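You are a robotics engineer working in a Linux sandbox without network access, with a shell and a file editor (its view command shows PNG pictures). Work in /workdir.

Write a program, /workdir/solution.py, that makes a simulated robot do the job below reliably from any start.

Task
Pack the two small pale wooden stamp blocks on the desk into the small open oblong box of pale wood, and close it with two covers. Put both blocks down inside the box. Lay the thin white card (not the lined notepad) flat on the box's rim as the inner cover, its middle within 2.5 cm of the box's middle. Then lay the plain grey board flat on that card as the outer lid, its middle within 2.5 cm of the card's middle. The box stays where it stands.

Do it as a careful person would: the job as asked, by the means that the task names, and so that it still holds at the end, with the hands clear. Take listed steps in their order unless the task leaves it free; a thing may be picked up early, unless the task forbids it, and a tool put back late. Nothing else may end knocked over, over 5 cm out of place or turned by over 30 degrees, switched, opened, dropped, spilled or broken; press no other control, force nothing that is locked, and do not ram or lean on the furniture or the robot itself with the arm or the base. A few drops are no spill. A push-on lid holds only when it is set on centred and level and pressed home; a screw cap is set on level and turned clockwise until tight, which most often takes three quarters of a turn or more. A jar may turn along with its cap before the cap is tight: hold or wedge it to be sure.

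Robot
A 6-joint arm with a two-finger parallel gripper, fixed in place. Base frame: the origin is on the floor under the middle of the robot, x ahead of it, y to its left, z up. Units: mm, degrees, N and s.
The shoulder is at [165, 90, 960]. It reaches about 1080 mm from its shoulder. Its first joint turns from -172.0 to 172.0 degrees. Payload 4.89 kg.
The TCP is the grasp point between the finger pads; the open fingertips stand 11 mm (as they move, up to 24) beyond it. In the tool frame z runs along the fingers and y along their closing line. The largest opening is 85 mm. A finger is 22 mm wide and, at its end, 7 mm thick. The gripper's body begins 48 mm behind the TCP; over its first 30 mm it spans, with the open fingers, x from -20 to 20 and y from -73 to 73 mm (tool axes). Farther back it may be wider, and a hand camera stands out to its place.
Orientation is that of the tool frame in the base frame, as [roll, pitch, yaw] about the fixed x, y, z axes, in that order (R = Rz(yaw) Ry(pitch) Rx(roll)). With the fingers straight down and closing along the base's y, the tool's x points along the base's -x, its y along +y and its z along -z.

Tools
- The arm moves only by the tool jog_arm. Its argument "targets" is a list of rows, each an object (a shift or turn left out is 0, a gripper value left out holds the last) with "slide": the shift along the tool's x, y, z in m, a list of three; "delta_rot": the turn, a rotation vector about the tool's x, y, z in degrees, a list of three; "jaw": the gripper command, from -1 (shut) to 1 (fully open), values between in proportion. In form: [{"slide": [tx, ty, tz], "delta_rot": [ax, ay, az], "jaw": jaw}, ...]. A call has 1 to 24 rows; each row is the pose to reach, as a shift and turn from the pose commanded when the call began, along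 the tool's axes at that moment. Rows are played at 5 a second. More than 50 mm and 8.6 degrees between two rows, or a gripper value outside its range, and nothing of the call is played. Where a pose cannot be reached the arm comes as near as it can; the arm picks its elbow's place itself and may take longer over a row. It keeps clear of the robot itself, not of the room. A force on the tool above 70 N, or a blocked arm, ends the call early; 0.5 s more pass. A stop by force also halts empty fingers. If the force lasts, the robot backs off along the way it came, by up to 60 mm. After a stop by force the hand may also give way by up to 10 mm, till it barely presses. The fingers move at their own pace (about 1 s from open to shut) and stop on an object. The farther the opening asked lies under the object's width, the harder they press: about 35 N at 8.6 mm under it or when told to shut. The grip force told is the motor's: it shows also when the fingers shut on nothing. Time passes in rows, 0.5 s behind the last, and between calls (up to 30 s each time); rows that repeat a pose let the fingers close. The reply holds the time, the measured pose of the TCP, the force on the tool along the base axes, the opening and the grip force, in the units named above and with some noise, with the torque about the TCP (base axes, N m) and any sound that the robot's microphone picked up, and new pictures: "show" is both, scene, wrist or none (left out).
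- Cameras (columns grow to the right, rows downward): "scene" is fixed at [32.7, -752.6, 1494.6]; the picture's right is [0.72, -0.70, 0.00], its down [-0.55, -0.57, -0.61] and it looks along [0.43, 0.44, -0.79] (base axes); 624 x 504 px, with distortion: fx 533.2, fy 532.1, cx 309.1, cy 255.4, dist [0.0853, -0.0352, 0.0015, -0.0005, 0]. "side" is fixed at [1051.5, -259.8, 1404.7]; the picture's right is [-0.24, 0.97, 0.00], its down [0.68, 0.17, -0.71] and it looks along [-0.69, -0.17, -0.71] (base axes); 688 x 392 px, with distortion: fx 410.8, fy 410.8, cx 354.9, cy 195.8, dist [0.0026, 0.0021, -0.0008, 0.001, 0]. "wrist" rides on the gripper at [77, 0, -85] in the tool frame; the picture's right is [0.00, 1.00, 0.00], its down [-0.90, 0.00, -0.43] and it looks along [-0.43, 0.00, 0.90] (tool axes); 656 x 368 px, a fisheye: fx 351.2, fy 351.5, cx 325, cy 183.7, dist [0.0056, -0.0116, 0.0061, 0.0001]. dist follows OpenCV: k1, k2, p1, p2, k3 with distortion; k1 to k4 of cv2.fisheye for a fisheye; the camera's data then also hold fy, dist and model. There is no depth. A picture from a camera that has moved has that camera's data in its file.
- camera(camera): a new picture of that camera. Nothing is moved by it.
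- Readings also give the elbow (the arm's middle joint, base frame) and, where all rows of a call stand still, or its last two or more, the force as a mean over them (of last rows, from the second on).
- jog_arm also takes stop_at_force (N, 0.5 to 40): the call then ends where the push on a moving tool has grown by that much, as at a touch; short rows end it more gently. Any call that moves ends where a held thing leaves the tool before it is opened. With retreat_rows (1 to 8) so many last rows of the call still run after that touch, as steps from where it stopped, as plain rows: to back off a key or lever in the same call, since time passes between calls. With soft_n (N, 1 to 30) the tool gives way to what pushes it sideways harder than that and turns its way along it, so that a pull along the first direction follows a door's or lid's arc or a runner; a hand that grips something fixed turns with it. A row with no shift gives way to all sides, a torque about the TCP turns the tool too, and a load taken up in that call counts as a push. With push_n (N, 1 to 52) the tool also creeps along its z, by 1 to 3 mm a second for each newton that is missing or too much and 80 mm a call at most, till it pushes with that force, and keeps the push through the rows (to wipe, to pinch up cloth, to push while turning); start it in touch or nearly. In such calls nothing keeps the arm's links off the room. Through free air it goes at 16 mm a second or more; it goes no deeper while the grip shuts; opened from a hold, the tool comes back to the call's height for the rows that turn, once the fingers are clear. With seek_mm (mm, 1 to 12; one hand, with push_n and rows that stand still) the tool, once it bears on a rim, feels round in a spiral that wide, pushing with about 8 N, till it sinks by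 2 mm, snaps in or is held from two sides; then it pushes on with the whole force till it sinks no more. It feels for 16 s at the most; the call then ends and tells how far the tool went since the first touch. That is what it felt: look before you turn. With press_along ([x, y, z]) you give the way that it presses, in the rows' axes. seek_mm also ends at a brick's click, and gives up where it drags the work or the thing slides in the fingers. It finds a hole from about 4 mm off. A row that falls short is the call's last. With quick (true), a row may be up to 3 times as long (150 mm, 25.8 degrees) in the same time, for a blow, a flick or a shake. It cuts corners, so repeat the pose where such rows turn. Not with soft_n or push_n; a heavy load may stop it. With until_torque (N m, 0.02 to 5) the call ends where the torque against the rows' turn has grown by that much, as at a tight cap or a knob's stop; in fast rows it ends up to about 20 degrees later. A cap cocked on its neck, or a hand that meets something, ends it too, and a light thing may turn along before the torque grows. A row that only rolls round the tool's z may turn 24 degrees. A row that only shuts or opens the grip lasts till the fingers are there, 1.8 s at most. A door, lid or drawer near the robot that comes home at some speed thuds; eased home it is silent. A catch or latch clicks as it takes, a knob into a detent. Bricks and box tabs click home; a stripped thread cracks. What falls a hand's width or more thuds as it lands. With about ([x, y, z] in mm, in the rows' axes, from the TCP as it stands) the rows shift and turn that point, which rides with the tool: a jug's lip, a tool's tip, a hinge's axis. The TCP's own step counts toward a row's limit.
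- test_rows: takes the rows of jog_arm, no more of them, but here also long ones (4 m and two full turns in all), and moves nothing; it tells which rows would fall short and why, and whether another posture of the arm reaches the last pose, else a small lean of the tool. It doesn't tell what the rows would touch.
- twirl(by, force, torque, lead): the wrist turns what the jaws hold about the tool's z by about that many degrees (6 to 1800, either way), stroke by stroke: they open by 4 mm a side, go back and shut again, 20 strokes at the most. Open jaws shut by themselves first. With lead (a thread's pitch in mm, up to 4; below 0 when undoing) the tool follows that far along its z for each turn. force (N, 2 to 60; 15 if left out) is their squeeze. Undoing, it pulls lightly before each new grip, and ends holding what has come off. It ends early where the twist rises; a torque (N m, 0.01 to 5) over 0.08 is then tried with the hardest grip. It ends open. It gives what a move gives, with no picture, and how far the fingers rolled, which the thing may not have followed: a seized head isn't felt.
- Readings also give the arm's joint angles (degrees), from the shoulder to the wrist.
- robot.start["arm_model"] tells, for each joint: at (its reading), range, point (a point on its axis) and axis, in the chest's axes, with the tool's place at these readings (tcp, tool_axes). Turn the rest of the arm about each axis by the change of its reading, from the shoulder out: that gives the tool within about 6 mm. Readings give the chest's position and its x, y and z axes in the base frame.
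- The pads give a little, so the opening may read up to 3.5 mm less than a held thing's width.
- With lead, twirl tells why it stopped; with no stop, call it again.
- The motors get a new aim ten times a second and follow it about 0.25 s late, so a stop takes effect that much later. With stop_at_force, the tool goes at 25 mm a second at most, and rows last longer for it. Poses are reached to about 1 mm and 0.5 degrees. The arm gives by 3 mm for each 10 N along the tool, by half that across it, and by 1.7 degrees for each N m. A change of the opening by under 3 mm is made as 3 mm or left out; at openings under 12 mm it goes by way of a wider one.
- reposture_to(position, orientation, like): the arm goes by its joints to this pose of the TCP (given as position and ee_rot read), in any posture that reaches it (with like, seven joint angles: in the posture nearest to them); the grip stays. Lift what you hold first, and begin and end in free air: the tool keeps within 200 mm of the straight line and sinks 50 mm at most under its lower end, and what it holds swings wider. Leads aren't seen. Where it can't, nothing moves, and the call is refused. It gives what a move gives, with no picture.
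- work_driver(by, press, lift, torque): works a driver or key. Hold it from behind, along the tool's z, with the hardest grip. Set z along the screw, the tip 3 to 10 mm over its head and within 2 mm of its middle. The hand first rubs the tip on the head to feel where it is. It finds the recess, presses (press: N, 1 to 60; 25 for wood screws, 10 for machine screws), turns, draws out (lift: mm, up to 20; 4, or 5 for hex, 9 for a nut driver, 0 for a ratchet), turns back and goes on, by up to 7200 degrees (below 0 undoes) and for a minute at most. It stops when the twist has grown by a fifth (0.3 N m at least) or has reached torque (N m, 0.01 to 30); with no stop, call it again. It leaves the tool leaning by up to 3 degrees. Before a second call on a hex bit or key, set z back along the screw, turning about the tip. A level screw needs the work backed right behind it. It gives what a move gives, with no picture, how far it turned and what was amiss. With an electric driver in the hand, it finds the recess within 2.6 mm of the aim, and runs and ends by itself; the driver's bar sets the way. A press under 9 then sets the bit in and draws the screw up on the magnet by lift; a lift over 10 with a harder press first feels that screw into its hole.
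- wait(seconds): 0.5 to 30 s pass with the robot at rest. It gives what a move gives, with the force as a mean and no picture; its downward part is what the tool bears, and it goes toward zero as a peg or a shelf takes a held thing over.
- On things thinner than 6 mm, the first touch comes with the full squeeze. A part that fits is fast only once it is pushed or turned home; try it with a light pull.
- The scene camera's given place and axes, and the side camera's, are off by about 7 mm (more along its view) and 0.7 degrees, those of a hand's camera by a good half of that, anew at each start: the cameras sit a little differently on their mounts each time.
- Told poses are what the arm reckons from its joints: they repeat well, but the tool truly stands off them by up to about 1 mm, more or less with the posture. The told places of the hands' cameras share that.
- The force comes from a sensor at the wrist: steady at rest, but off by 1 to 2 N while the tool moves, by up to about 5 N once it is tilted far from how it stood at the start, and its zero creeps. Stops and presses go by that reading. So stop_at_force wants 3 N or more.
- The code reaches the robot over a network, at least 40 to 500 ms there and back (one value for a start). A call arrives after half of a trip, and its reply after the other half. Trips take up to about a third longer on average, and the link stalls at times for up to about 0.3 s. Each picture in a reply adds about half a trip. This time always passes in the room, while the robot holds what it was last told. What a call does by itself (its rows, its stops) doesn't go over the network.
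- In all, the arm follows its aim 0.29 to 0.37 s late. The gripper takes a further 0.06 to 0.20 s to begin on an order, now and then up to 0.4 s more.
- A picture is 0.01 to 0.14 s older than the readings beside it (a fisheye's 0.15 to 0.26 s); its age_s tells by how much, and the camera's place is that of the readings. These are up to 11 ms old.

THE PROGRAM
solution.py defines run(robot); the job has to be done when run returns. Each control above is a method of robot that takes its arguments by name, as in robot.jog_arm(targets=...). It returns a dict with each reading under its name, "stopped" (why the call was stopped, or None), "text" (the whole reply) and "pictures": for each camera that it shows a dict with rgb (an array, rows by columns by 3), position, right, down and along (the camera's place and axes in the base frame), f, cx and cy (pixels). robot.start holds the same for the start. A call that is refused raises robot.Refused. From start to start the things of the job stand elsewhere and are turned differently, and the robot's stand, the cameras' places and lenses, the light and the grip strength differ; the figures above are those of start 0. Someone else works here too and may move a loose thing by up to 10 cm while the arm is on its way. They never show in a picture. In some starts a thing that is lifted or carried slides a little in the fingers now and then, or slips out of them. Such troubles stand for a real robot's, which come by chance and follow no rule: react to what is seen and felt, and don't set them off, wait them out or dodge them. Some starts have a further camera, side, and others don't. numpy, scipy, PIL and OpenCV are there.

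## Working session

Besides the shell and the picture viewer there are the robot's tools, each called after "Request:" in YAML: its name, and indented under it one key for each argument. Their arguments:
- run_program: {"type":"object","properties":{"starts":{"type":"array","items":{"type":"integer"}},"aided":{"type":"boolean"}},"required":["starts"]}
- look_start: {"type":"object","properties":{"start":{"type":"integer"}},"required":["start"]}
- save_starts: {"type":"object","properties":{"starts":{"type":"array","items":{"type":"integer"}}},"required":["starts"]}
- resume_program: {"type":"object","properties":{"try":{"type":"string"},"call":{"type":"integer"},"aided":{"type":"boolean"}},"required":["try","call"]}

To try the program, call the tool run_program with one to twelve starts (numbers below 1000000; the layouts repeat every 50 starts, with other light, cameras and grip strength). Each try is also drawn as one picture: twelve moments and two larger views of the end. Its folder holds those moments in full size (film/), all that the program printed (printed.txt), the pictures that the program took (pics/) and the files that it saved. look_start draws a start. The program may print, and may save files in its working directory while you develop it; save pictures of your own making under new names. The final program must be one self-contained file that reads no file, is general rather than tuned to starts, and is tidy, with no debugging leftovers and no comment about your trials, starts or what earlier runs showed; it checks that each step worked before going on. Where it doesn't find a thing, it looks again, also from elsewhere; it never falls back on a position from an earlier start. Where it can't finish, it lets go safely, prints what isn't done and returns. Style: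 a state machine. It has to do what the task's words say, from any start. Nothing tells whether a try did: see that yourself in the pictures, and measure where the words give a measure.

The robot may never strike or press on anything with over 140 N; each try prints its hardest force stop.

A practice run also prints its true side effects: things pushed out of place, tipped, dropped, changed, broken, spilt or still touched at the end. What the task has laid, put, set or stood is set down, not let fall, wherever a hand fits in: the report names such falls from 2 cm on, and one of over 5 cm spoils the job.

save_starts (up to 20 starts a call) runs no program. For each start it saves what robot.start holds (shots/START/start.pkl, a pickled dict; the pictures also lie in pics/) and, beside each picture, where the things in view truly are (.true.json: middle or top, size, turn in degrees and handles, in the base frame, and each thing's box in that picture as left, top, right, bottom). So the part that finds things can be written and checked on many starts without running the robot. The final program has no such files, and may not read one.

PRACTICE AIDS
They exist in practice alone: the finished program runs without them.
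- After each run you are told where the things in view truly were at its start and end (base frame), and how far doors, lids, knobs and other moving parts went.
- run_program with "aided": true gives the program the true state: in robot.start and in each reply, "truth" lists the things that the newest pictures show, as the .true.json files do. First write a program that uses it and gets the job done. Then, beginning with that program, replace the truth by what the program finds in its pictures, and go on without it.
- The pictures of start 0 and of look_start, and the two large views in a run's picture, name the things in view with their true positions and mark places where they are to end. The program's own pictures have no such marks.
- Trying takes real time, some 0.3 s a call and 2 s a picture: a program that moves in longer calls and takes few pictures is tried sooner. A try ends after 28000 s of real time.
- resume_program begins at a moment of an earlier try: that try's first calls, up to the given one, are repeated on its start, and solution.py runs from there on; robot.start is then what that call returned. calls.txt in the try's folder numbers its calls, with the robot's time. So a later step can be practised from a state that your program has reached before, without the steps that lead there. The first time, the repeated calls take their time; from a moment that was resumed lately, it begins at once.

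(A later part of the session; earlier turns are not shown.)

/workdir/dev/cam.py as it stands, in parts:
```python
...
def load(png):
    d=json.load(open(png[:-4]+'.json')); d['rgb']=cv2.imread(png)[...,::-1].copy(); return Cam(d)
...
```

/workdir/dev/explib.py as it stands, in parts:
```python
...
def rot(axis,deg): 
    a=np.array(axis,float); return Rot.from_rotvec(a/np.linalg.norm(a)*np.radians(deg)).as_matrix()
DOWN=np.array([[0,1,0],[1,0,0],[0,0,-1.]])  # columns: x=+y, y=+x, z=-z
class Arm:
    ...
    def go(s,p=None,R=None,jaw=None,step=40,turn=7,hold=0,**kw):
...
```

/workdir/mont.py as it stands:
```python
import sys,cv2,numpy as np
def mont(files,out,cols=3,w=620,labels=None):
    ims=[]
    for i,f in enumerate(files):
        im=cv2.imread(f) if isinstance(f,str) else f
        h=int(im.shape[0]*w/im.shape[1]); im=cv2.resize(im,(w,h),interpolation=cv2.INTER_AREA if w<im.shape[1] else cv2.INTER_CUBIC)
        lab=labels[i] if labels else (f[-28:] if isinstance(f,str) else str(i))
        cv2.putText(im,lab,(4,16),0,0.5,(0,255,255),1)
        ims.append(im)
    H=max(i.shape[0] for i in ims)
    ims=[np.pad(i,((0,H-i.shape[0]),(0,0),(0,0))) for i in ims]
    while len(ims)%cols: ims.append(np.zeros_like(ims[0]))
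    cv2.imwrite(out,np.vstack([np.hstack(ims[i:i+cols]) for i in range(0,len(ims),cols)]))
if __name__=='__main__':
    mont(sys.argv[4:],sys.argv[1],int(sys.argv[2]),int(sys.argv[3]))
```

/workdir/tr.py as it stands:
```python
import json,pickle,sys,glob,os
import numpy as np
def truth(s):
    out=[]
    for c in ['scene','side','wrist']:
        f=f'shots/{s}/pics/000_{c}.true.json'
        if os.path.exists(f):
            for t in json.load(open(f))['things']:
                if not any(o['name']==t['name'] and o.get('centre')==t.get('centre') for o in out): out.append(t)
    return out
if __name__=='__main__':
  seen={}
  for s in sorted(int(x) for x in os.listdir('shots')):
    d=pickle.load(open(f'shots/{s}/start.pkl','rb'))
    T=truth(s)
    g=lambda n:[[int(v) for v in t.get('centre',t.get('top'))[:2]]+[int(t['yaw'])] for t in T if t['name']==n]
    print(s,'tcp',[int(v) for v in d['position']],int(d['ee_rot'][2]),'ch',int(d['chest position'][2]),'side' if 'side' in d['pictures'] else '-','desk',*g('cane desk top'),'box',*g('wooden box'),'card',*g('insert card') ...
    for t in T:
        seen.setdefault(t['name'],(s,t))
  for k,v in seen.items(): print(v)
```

View /workdir/v/a.png

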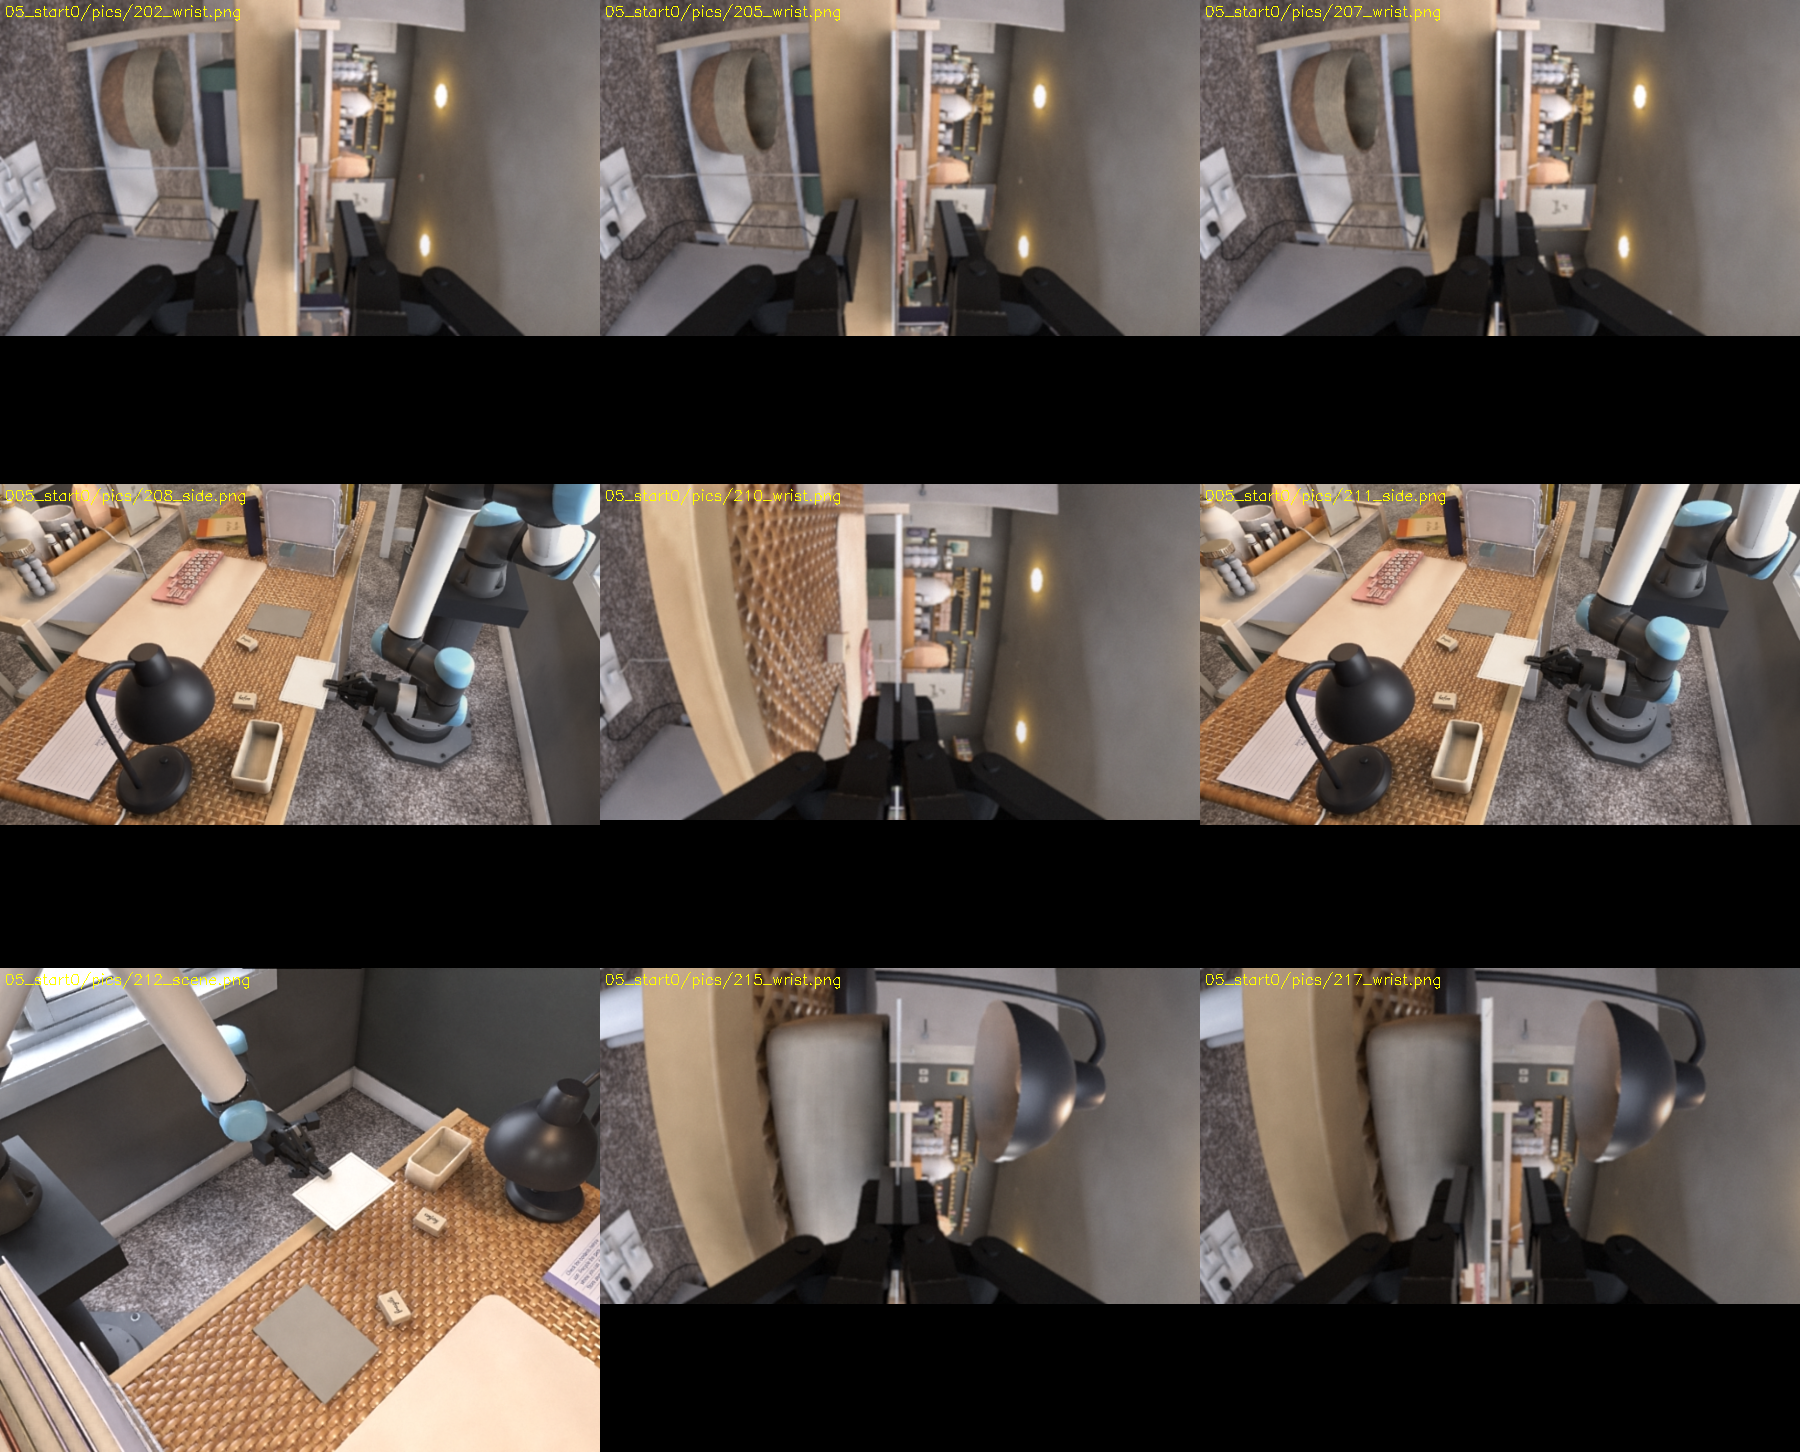

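```bash
cd /workdir
cat > dev/e4.py <<'EOF'
def run(robot):
    a=Arm(robot); log=[]
    def pic(tag):
        d=robot.camera(camera='wrist'); log.append((tag,a.p,a.R,d))
    a.go([a.p[0],a.p[1],max(a.p[2],1165)])
    a.go([300,-400,1165],step=48); a.go(R=DOWN,turn=8.5,hold=1); pic('v1')
    Z=lambda d:rot([0,0,1],d); X=lambda d:rot([1,0,0],d)
    a.go([380,-600,1110],Z(0)@X(12)@DOWN,hold=1); pic('v2')
    a.go([560,-440,1100],Z(-50)@X(10)@DOWN,hold=1); pic('v3')
    a.go([330,-470,1080],Z(70)@X(20)@DOWN,hold=1); pic('v4')
    a.go([560,-380,980],X(5)@DOWN,hold=1); pic('v5')
    a.go([330,-420,940],Z(-15)@DOWN,hold=1); pic('v6')
    pickle.dump(log,open('log.pkl','wb'))
EOF
cat dev/explib.py dev/e4.py > solution.py
```

```text
(no output)
```

Request:
run_program:
  starts: [3,4,5,8,10,13,18,20,22,26,28,39]
  aided: true

```text
start 3: the program ran to its end; ended at 24 s after 14 calls; force stops 0; side effects: none; picture: runs/006_start3/film.png
truly, at the start (base frame, mm): wooden stamp middle [680.0, -604.0, 746.0], turned 143.0 degrees; wooden box middle [733.0, -498.0, 760.0], turned 5.0 degrees; wooden stamp middle [420.0, -607.0, 746.0], turned 150.0 degrees; insert card middle [502.0, -468.0, 735.0], turned 0.0 degrees; cane desk top top [150.0, -745.0, 735.0], turned 0.0 degrees; cover board middle [255.0, -498.0, 737.0], turned 0.0 degrees; file folder middle [2.0, -599.0, 984.0], turned -3.0 degrees; file folder middle [18.0, -594.0, 987.0], turned -3.0 degrees; spiral notebook middle [-14.0, -603.0, 977.0], turned -3.0 degrees; sketchbook middle [-30.0, -609.0, 962.0], turned -3.0 degrees; journal middle [-46.0, -609.0, 962.0], turned -3.0 degrees; planner middle [-72.0, -607.0, 959.0], turned -3.0 degrees; book middle [-96.0, -621.0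, 942.0], turned -3.0 degrees; book middle [-120.0, -620.0, 944.0], turned -3.0 degrees; file folder middle [-145.0, -588.0, 987.0], turned -3.0 degrees; padded envelope middle [-160.0, -588.0, 984.0], turned -3.0 degrees
truly, at the end (base frame, mm): wooden stamp middle [680.0, -604.0, 746.0], turned 143.0 degrees; wooden box middle [733.0, -498.0, 760.0], turned 5.0 degrees; wooden stamp middle [420.0, -607.0, 746.0], turned 150.0 degrees; insert card middle [502.0, -468.0, 735.0], turned 0.0 degrees; cane desk top top [150.0, -745.0, 735.0], turned 0.0 degrees; cover board middle [255.0, -498.0, 737.0], turned 0.0 degrees; file folder middle [18.0, -594.0, 987.0], turned -3.0 degrees; file folder middle [2.0, -599.0, 984.0], turned -3.0 degrees; spiral notebook middle [-14.0, -603.0, 977.0], turned -3.0 degrees; sketchbook middle [-30.0, -609.0, 962.0], turned -3.0 degrees; journal middle [-46.0, -609.0, 962.0], turned -3.0 degrees; planner middle [-72.0, -607.0, 959.0], turned -3.0 degrees
truly, parts that move: desk lamp shade turns from 0 (shut) to 50 (open) degrees: -0 at the start, -0 to -0 on the way, -0 at the end; desk lamp button slides from 0 (shut) to 2 (open) mm: -0 at the start, -0 to -0 on the way, -0 at the end

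start 4: the program ran to its end; ended at 21 s after 14 calls; force stops 0; side effects: none; picture: runs/006_start4/film.png
truly, at the start (base frame, mm): wooden stamp middle [439.0, -564.0, 746.0], turned 5.0 degrees; wooden box middle [722.0, -527.0, 760.0], turned 5.0 degrees; wooden stamp middle [512.0, -440.0, 746.0], turned -156.0 degrees; insert card middle [318.0, -565.0, 735.0], turned 0.0 degrees; cane desk top top [100.0, -745.0, 735.0], turned 0.0 degrees; cover board middle [109.0, -567.0, 737.0], turned 0.0 degrees; desk lamp shade middle [686.0, -644.0, 923.0], turned to -0.0 degrees (shut 0.0, open 50.0); file folder middle [-32.0, -594.0, 987.0], turned -3.0 degrees; file folder middle [-48.0, -599.0, 984.0], turned -3.0 degrees; spiral notebook middle [-64.0, -603.0, 977.0], turned -3.0 degrees
truly, at the end (base frame, mm): wooden stamp middle [439.0, -564.0, 746.0], turned 5.0 degrees; wooden box middle [722.0, -527.0, 760.0], turned 5.0 degrees; wooden stamp middle [512.0, -440.0, 746.0], turned -156.0 degrees; insert card middle [318.0, -565.0, 735.0], turned 0.0 degrees; cane desk top top [100.0, -745.0, 735.0], turned 0.0 degrees; cover board middle [109.0, -567.0, 737.0], turned 0.0 degrees; file folder middle [-32.0, -594.0, 987.0], turned -3.0 degrees; file folder middle [-48.0, -599.0, 984.0], turned -3.0 degrees; desk lamp shade middle [686.0, -644.0, 923.0], turned to -0.0 degrees (shut 0.0, open 50.0); spiral notebook middle [-64.0, -603.0, 977.0], turned -3.0 degrees
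truly, parts that move: desk lamp shade turns from 0 (shut) to 50 (open) degrees: -0 at the start, -0 to -0 on the way, -0 at the end; desk lamp button slides from 0 (shut) to 2 (open) mm: -0 at the start, -0 to -0 on the way, -0 at the end

start 5: the program ran to its end; ended at 22 s after 14 calls; force stops 0; side effects: none; picture: runs/006_start5/film.png
truly, at the start (base frame, mm): wooden stamp middle [404.0, -596.0, 746.0], turned -105.0 degrees; wooden box middle [695.0, -537.0, 760.0], turned 5.0 degrees; wooden stamp middle [273.0, -670.0, 746.0], turned -52.0 degrees; insert card middle [450.0, -516.0, 735.0], turned 0.0 degrees; cane desk top top [50.0, -795.0, 735.0], turned 0.0 degrees; cover board middle [130.0, -595.0, 737.0], turned 0.0 degrees; file folder middle [-82.0, -644.0, 987.0], turned -3.0 degrees; file folder middle [-98.0, -649.0, 984.0], turned -3.0 degrees; spiral notebook middle [-114.0, -653.0, 977.0], turned -3.0 degrees; sketchbook middle [-130.0, -659.0, 962.0], turned -3.0 degrees; journal middle [-146.0, -659.0, 962.0], turned -3.0 degrees; planner middle [-172.0, -657.0, 959.0], turned -3.0 degrees; acrylic file sorter middle [-215.0, -635.0, 862.0], turned -3.0 degrees; book middle [-220.0, -670.0, 944.0], turned -3.0 degrees; file folder middle [-245.0, -638.0, 987.0], turned -3.0 degrees; padded envelope middle [-260.0, -638.0, 984.0], turned -3.0 degrees
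truly, at the end (base frame, mm): wooden stamp middle [404.0, -596.0, 746.0], turned -105.0 degrees; wooden box middle [695.0, -537.0, 760.0], turned 5.0 degrees; wooden stamp middle [273.0, -670.0, 746.0], turned -52.0 degrees; insert card middle [450.0, -516.0, 735.0], turned 0.0 degrees; cane desk top top [50.0, -795.0, 735.0], turned 0.0 degrees; cover board middle [130.0, -595.0, 737.0], turned 0.0 degrees; desk lamp shade middle [636.0, -694.0, 923.0], turned to -0.0 degrees (shut 0.0, open 50.0)
truly, parts that move: desk lamp shade turns from 0 (shut) to 50 (open) degrees: -0 at the start, -0 to -0 on the way, -0 at the end; desk lamp button slides from 0 (shut) to 2 (open) mm: -0 at the start, -0 to -0 on the way, -0 at the end

start 8: the program ran to its end; ended at 29 s after 14 calls; force stops 0; side effects: none; picture: runs/006_start8/film.png
truly, at the start (base frame, mm): wooden stamp middle [569.0, -535.0, 746.0], turned 84.0 degrees; wooden box middle [670.0, -529.0, 760.0], turned 5.0 degrees; wooden stamp middle [423.0, -616.0, 746.0], turned 141.0 degrees; insert card middle [482.0, -455.0, 735.0], turned 0.0 degrees; cane desk top top [50.0, -745.0, 735.0], turned 0.0 degrees; cover board middle [229.0, -499.0, 737.0], turned 0.0 degrees; file folder middle [-82.0, -594.0, 987.0], turned -3.0 degrees; file folder middle [-98.0, -599.0, 984.0], turned -3.0 degrees; spiral notebook middle [-114.0, -603.0, 977.0], turned -3.0 degrees; journal middle [-146.0, -609.0, 962.0], turned -3.0 degrees; keyboard delete key middle [176.0, -889.0, 754.0], slid to -0.0 (shut 0.0, open 2.0); desk mat middle [190.0, -885.0, 736.0], turned -1.0 degrees; keyboard zero key middle [131.0, -890.0, 754.0], slid to -0.0 (shut 0.0, open 2.0); keyboard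 nine key middle [107.0, -890.0, 754.0], slid to -0.0 (shut 0.0, open 2.0); keyboard dash key middle [177.0, -910.0, 754.0], slid to -0.0 (shut 0.0, open 2.0); keyboard eight key middle [84.0, -890.0, 754.0], slid to -0.0 (shut 0.0, open 2.0)
truly, at the end (base frame, mm): wooden stamp middle [569.0, -535.0, 746.0], turned 84.0 degrees; wooden box middle [670.0, -529.0, 760.0], turned 5.0 degrees; wooden stamp middle [423.0, -616.0, 746.0], turned 141.0 degrees; insert card middle [482.0, -455.0, 735.0], turned 0.0 degrees; cane desk top top [50.0, -745.0, 735.0], turned 0.0 degrees; cover board middle [229.0, -499.0, 737.0], turned 0.0 degrees; desk lamp shade middle [636.0, -644.0, 923.0], turned to -0.0 degrees (shut 0.0, open 50.0); file folder middle [-82.0, -594.0, 987.0], turned -3.0 degrees
truly, parts that move: keyboard delete key slides from 0 (shut) to 2 (open) mm: -0 at the start, -0 to -0 on the way, -0 at the end; keyboard zero key slides from 0 (shut) to 2 (open) mm: -0 at the start, -0 to -0 on the way, -0 at the end; keyboard nine key slides from 0 (shut) to 2 (open) mm: -0 at the start, -0 to -0 on the way, -0 at the end; keyboard dash key slides from 0 (shut) to 2 (open) mm: -0 at the start, -0 to -0 on the way, -0 at the end; keyboard eight key slides from 0 (shut) to 2 (open) mm: -0 at the start, -0 to -0 on the way, -0 at the end; desk lamp shade turns from 0 (shut) to 50 (open) degrees: -0 at the start, -0 to -0 on the way, -0 at the end; desk lamp button slides from 0 (shut) to 2 (open) mm: -0 at the start, -0 to -0 on the way, -0 at the end

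start 10: the program ran to its end; ended at 26 s after 14 calls; force stops 0; side effects: none; picture: runs/006_start10/film.png
truly, at the start (base frame, mm): wooden stamp middle [473.0, -629.0, 746.0], turned -71.0 degrees; wooden box middle [653.0, -539.0, 760.0], turned 5.0 degrees; wooden stamp middle [211.0, -654.0, 746.0], turned -165.0 degrees; insert card middle [442.0, -513.0, 735.0], turned 0.0 degrees; cane desk top top [50.0, -795.0, 735.0], turned 0.0 degrees; cover board middle [82.0, -534.0, 737.0], turned 0.0 degrees; desk lamp shade middle [636.0, -694.0, 923.0], turned to -0.0 degrees (shut 0.0, open 50.0); desk lamp button middle [686.0, -711.0, 767.0], slid to -0.0 (shut 0.0, open 2.0); desk lamp middle [715.0, -720.0, 885.0], turned -108.0 degrees
truly, at the end (base frame, mm): wooden stamp middle [473.0, -629.0, 746.0], turned -71.0 degrees; wooden box middle [653.0, -539.0, 760.0], turned 5.0 degrees; wooden stamp middle [211.0, -654.0, 746.0], turned -165.0 degrees; insert card middle [442.0, -513.0, 735.0], turned 0.0 degrees; cane desk top top [50.0, -795.0, 735.0], turned 0.0 degrees; cover board middle [82.0, -534.0, 737.0], turned 0.0 degrees; desk lamp shade middle [636.0, -694.0, 923.0], turned to -0.0 degrees (shut 0.0, open 50.0)
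truly, parts that move: desk lamp shade turns from 0 (shut) to 50 (open) degrees: -0 at the start, -0 to -0 on the way, -0 at the end; desk lamp button slides from 0 (shut) to 2 (open) mm: -0 at the start, -0 to -0 on the way, -0 at the end

start 13: the program ran to its end; ended at 23 s after 14 calls; force stops 0; side effects: none; picture: runs/006_start13/film.png
truly, at the start (base frame, mm): wooden stamp middle [648.0, -590.0, 746.0], turned -134.0 degrees; wooden box middle [775.0, -551.0, 760.0], turned 5.0 degrees; wooden stamp middle [507.0, -560.0, 746.0], turned 156.0 degrees; insert card middle [326.0, -673.0, 735.0], turned 0.0 degrees; cane desk top top [100.0, -795.0, 735.0], turned 0.0 degrees; cover board middle [249.0, -541.0, 737.0], turned 0.0 degrees; file folder middle [-32.0, -644.0, 987.0], turned -3.0 degrees; planner middle [-122.0, -657.0, 959.0], turned -3.0 degrees; file folder middle [-195.0, -638.0, 987.0], turned -3.0 degrees; acrylic file sorter middle [-165.0, -635.0, 862.0], turned -3.0 degrees; spiral notebook middle [-225.0, -637.0, 973.0], turned -3.0 degrees
truly, at the end (base frame, mm): wooden stamp middle [648.0, -590.0, 746.0], turned -134.0 degrees; wooden box middle [775.0, -551.0, 760.0], turned 5.0 degrees; wooden stamp middle [507.0, -560.0, 746.0], turned 156.0 degrees; insert card middle [326.0, -673.0, 735.0], turned 0.0 degrees; cane desk top top [100.0, -795.0, 735.0], turned 0.0 degrees; cover board middle [249.0, -541.0, 737.0], turned 0.0 degrees; file folder middle [-32.0, -644.0, 987.0], turned -3.0 degrees
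truly, parts that move: desk lamp shade turns from 0 (shut) to 50 (open) degrees: -0 at the start, -0 to -0 on the way, -0 at the end; desk lamp button slides from 0 (shut) to 2 (open) mm: -0 at the start, -0 to -0 on the way, -0 at the end

start 18: the program ran to its end; ended at 27 s after 14 calls; force stops 0; side effects: none; picture: runs/006_start18/film.png
truly, at the start (base frame, mm): wooden stamp middle [558.0, -846.0, 746.0], turned 90.0 degrees; wooden box middle [610.0, -527.0, 760.0], turned 5.0 degrees; wooden stamp middle [357.0, -656.0, 746.0], turned -130.0 degrees; insert card middle [414.0, -469.0, 735.0], turned 0.0 degrees; cane desk top top [100.0, -745.0, 735.0], turned 0.0 degrees; cover board middle [274.0, -533.0, 737.0], turned 0.0 degrees; desk lamp shade middle [686.0, -644.0, 923.0], turned to -0.0 degrees (shut 0.0, open 50.0)
truly, at the end (base frame, mm): wooden stamp middle [558.0, -846.0, 746.0], turned 90.0 degrees; wooden box middle [610.0, -527.0, 760.0], turned 5.0 degrees; wooden stamp middle [357.0, -656.0, 746.0], turned -130.0 degrees; insert card middle [414.0, -469.0, 735.0], turned 0.0 degrees; cane desk top top [100.0, -745.0, 735.0], turned 0.0 degrees; cover board middle [274.0, -533.0, 737.0], turned 0.0 degrees; file folder middle [-32.0, -594.0, 987.0], turned -3.0 degrees; file folder middle [-48.0, -599.0, 984.0], turned -3.0 degrees; desk lamp shade middle [686.0, -644.0, 923.0], turned to -0.0 degrees (shut 0.0, open 50.0); spiral notebook middle [-64.0, -603.0, 977.0], turned -3.0 degrees
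truly, parts that move: desk lamp shade turns from 0 (shut) to 50 (open) degrees: -0 at the start, -0 to -0 on the way, -0 at the end; desk lamp button slides from 0 (shut) to 2 (open) mm: -0 at the start, -0 to -0 on the way, -0 at the end

start 20: the program ran to its end; ended at 28 s after 14 calls; force stops 0; side effects: none; picture: runs/006_start20/film.png
truly, at the start (base frame, mm): wooden stamp middle [526.0, -685.0, 746.0], turned 158.0 degrees; wooden box middle [610.0, -563.0, 760.0], turned 5.0 degrees; wooden stamp middle [224.0, -652.0, 746.0], turned 154.0 degrees; insert card middle [422.0, -515.0, 735.0], turned 0.0 degrees; cane desk top top [50.0, -795.0, 735.0], turned 0.0 degrees; cover board middle [69.0, -617.0, 737.0], turned 0.0 degrees; file folder middle [-82.0, -644.0, 987.0], turned -3.0 degrees; file folder middle [-98.0, -649.0, 984.0], turned -3.0 degrees; spiral notebook middle [-114.0, -653.0, 977.0], turned -3.0 degrees; sketchbook middle [-130.0, -659.0, 962.0], turned -3.0 degrees; journal middle [-146.0, -659.0, 962.0], turned -3.0 degrees; planner middle [-172.0, -657.0, 959.0], turned -3.0 degrees; file folder middle [-245.0, -638.0, 987.0], turned -3.0 degrees; book middle [-196.0, -671.0, 942.0], turned -3.0 degrees; padded envelope middle [-260.0, -638.0, 984.0], turned -3.0 degrees; book middle [-220.0, -670.0, 944.0], turned -3.0 degrees
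truly, at the end (base frame, mm): wooden stamp middle [526.0, -685.0, 746.0], turned 158.0 degrees; wooden box middle [610.0, -563.0, 760.0], turned 5.0 degrees; wooden stamp middle [224.0, -652.0, 746.0], turned 154.0 degrees; insert card middle [422.0, -515.0, 735.0], turned 0.0 degrees; cane desk top top [50.0, -795.0, 735.0], turned 0.0 degrees; cover board middle [69.0, -617.0, 737.0], turned 0.0 degrees; desk lamp shade middle [636.0, -694.0, 923.0], turned to -0.0 degrees (shut 0.0, open 50.0)
truly, parts that move: desk lamp shade turns from 0 (shut) to 50 (open) degrees: -0 at the start, -0 to -0 on the way, -0 at the end; desk lamp button slides from 0 (shut) to 2 (open) mm: -0 at the start, -0 to -0 on the way, -0 at the end

start 22: the program ran to its end; ended at 24 s after 14 calls; force stops 0; side effects: none; picture: runs/006_start22/film.png
truly, at the start (base frame, mm): wooden stamp middle [557.0, -811.0, 746.0], turned -125.0 degrees; wooden box middle [561.0, -571.0, 760.0], turned 5.0 degrees; wooden stamp middle [413.0, -430.0, 746.0], turned 52.0 degrees; insert card middle [523.0, -428.0, 735.0], turned 0.0 degrees; cane desk top top [100.0, -695.0, 735.0], turned 0.0 degrees; cover board middle [162.0, -490.0, 737.0], turned 0.0 degrees; file folder middle [-32.0, -544.0, 987.0], turned -3.0 degrees; file folder middle [-48.0, -549.0, 984.0], turned -3.0 degrees; spiral notebook middle [-64.0, -553.0, 977.0], turned -3.0 degrees; sketchbook middle [-80.0, -559.0, 962.0], turned -3.0 degrees; journal middle [-96.0, -559.0, 962.0], turned -3.0 degrees; planner middle [-122.0, -557.0, 959.0], turned -3.0 degrees; book middle [-146.0, -571.0, 942.0], turned -3.0 degrees; acrylic file sorter middle [-165.0, -535.0, 862.0], turned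 -3.0 degrees; file folder middle [-195.0, -538.0, 987.0], turned -3.0 degrees; small box middle [-111.0, -616.0, 758.0], turned -2.0 degrees
truly, at the end (base frame, mm): wooden stamp middle [557.0, -811.0, 746.0], turned -125.0 degrees; wooden box middle [561.0, -571.0, 760.0], turned 5.0 degrees; wooden stamp middle [413.0, -430.0, 746.0], turned 52.0 degrees; insert card middle [523.0, -428.0, 735.0], turned 0.0 degrees; cane desk top top [100.0, -695.0, 735.0], turned 0.0 degrees; cover board middle [162.0, -490.0, 737.0], turned 0.0 degrees; file folder middle [-32.0, -544.0, 987.0], turned -3.0 degrees; desk lamp shade middle [686.0, -594.0, 923.0], turned to -0.0 degrees (shut 0.0, open 50.0); file folder middle [-48.0, -549.0, 984.0], turned -3.0 degrees; spiral notebook middle [-64.0, -553.0, 977.0], turned -3.0 degrees; sketchbook middle [-80.0, -559.0, 962.0], turned -3.0 degrees; journal middle [-96.0, -559.0, 962.0], turned -3.0 degrees
truly, parts that move: desk lamp shade turns from 0 (shut) to 50 (open) degrees: -0 at the start, -0 to -0 on the way, -0 at the end; desk lamp button slides from 0 (shut) to 2 (open) mm: -0 at the start, -0 to -0 on the way, -0 at the end

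start 26: the program ran to its end; ended at 24 s after 14 calls; force stops 0; side effects: none; picture: runs/006_start26/film.png
truly, at the start (base frame, mm): wooden stamp middle [381.0, -655.0, 746.0], turned -44.0 degrees; wooden box middle [700.0, -505.0, 760.0], turned 5.0 degrees; wooden stamp middle [424.0, -446.0, 746.0], turned 54.0 degrees; insert card middle [522.0, -550.0, 735.0], turned 0.0 degrees; cane desk top top [150.0, -745.0, 735.0], turned 0.0 degrees; cover board middle [126.0, -561.0, 737.0], turned 0.0 degrees
truly, at the end (base frame, mm): wooden stamp middle [381.0, -655.0, 746.0], turned -44.0 degrees; wooden box middle [700.0, -505.0, 760.0], turned 5.0 degrees; wooden stamp middle [424.0, -446.0, 746.0], turned 54.0 degrees; insert card middle [522.0, -550.0, 735.0], turned 0.0 degrees; cane desk top top [150.0, -745.0, 735.0], turned 0.0 degrees; cover board middle [126.0, -561.0, 737.0], turned 0.0 degrees; file folder middle [18.0, -594.0, 987.0], turned -3.0 degrees; file folder middle [2.0, -599.0, 984.0], turned -3.0 degrees; spiral notebook middle [-14.0, -603.0, 977.0], turned -3.0 degrees; sketchbook middle [-30.0, -609.0, 962.0], turned -3.0 degrees; journal middle [-46.0, -609.0, 962.0], turned -3.0 degrees; planner middle [-72.0, -607.0, 959.0], turned -3.0 degrees
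truly, parts that move: desk lamp shade turns from 0 (shut) to 50 (open) degrees: -0 at the start, -0 to -0 on the way, -0 at the end; desk lamp button slides from 0 (shut) to 2 (open) mm: -0 at the start, -0 to -0 on the way, -0 at the end

start 28: the program ran to its end; ended at 30 s after 14 calls; force stops 0; side effects: none; picture: runs/006_start28/film.png
truly, at the start (base frame, mm): wooden stamp middle [330.0, -660.0, 746.0], turned 60.0 degrees; wooden box middle [738.0, -553.0, 760.0], turned 5.0 degrees; wooden stamp middle [308.0, -551.0, 746.0], turned -76.0 degrees; insert card middle [562.0, -561.0, 735.0], turned 0.0 degrees; cane desk top top [100.0, -795.0, 735.0], turned 0.0 degrees; cover board middle [142.0, -618.0, 737.0], turned 0.0 degrees; sliding window middle [612.0, 435.0, 1179.0], slid to 0.0 (shut 0.0, open 500.0)
truly, at the end (base frame, mm): wooden stamp middle [330.0, -660.0, 746.0], turned 60.0 degrees; wooden box middle [738.0, -553.0, 760.0], turned 5.0 degrees; wooden stamp middle [308.0, -551.0, 746.0], turned -76.0 degrees; insert card middle [562.0, -561.0, 735.0], turned 0.0 degrees; cane desk top top [100.0, -795.0, 735.0], turned 0.0 degrees; cover board middle [142.0, -618.0, 737.0], turned 0.0 degrees; file folder middle [-32.0, -644.0, 987.0], turned -3.0 degrees; file folder middle [-48.0, -649.0, 984.0], turned -3.0 degrees; desk lamp shade middle [686.0, -694.0, 923.0], turned to -0.0 degrees (shut 0.0, open 50.0)
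truly, parts that move: sliding window slides from 0 (shut) to 500 (open) mm: 0 at the start, 0 to 0 on the way, 0 at the end; desk lamp shade turns from 0 (shut) to 50 (open) degrees: -0 at the start, -0 to -0 on the way, -0 at the end; desk lamp button slides from 0 (shut) to 2 (open) mm: -0 at the start, -0 to -0 on the way, -0 at the end

start 39: the program ran to its end; ended at 24 s after 14 calls; force stops 0; side effects: none; picture: runs/006_start39/film.png
truly, at the start (base frame, mm): wooden stamp middle [533.0, -602.0, 746.0], turned -84.0 degrees; wooden box middle [642.0, -512.0, 760.0], turned 5.0 degrees; wooden stamp middle [474.0, -621.0, 746.0], turned -95.0 degrees; insert card middle [356.0, -598.0, 735.0], turned 0.0 degrees; cane desk top top [100.0, -745.0, 735.0], turned 0.0 degrees; cover board middle [82.0, -491.0, 737.0], turned 0.0 degrees; file folder middle [-48.0, -599.0, 984.0], turned -3.0 degrees; spiral notebook middle [-64.0, -603.0, 977.0], turned -3.0 degrees; file folder middle [-32.0, -594.0, 987.0], turned -3.0 degrees; sketchbook middle [-80.0, -609.0, 962.0], turned -3.0 degrees; journal middle [-96.0, -609.0, 962.0], turned -3.0 degrees; planner middle [-122.0, -607.0, 959.0], turned -3.0 degrees; book middle [-146.0, -621.0, 942.0], turned -3.0 degrees; book middle [-170.0, -620.0, 944.0], turned -3.0 degrees; file folder middle [-195.0, -588.0, 987.0], turned -3.0 degrees; padded envelope middle [-210.0, -588.0, 984.0], turned -3.0 degrees
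truly, at the end (base frame, mm): wooden stamp middle [533.0, -602.0, 746.0], turned -84.0 degrees; wooden box middle [642.0, -512.0, 760.0], turned 5.0 degrees; wooden stamp middle [474.0, -621.0, 746.0], turned -95.0 degrees; insert card middle [356.0, -598.0, 735.0], turned 0.0 degrees; cane desk top top [100.0, -745.0, 735.0], turned 0.0 degrees; cover board middle [82.0, -491.0, 737.0], turned 0.0 degrees; file folder middle [-32.0, -594.0, 987.0], turned -3.0 degrees; file folder middle [-48.0, -599.0, 984.0], turned -3.0 degrees; desk lamp shade middle [686.0, -644.0, 923.0], turned to -0.0 degrees (shut 0.0, open 50.0); spiral notebook middle [-64.0, -603.0, 977.0], turned -3.0 degrees
truly, parts that move: desk lamp shade turns from 0 (shut) to 50 (open) degrees: -0 at the start, -0 to -0 on the way, -0 at the end; desk lamp button slides from 0 (shut) to 2 (open) mm: -0 at the start, -0 to -0 on the way, -0 at the end
```

```bash
cd /workdir
python3 - <<'EOF'
import glob,pickle,sys
sys.path.insert(0,'.')
from mont import mont
ims=[];lab=[]
for s in (3,4,5,8,10,13,18,20,22,26,28,39):
    L=pickle.load(open(f'runs/006_start{s}/log.pkl','rb'))
    ims.append(L[0][3]['pictures']['wrist']['rgb'][...,::-1].copy()); lab.append(str(s))
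mont(ims,'v/a.png',3,656,lab)
L=pickle.load(open(f'runs/006_start18/log.pkl','rb'))
mont([l[3]['pictures']['wrist']['rgb'][...,::-1].copy() for l in L],'v/b.png',3,600)
EOF
```

```text
(no output)
```

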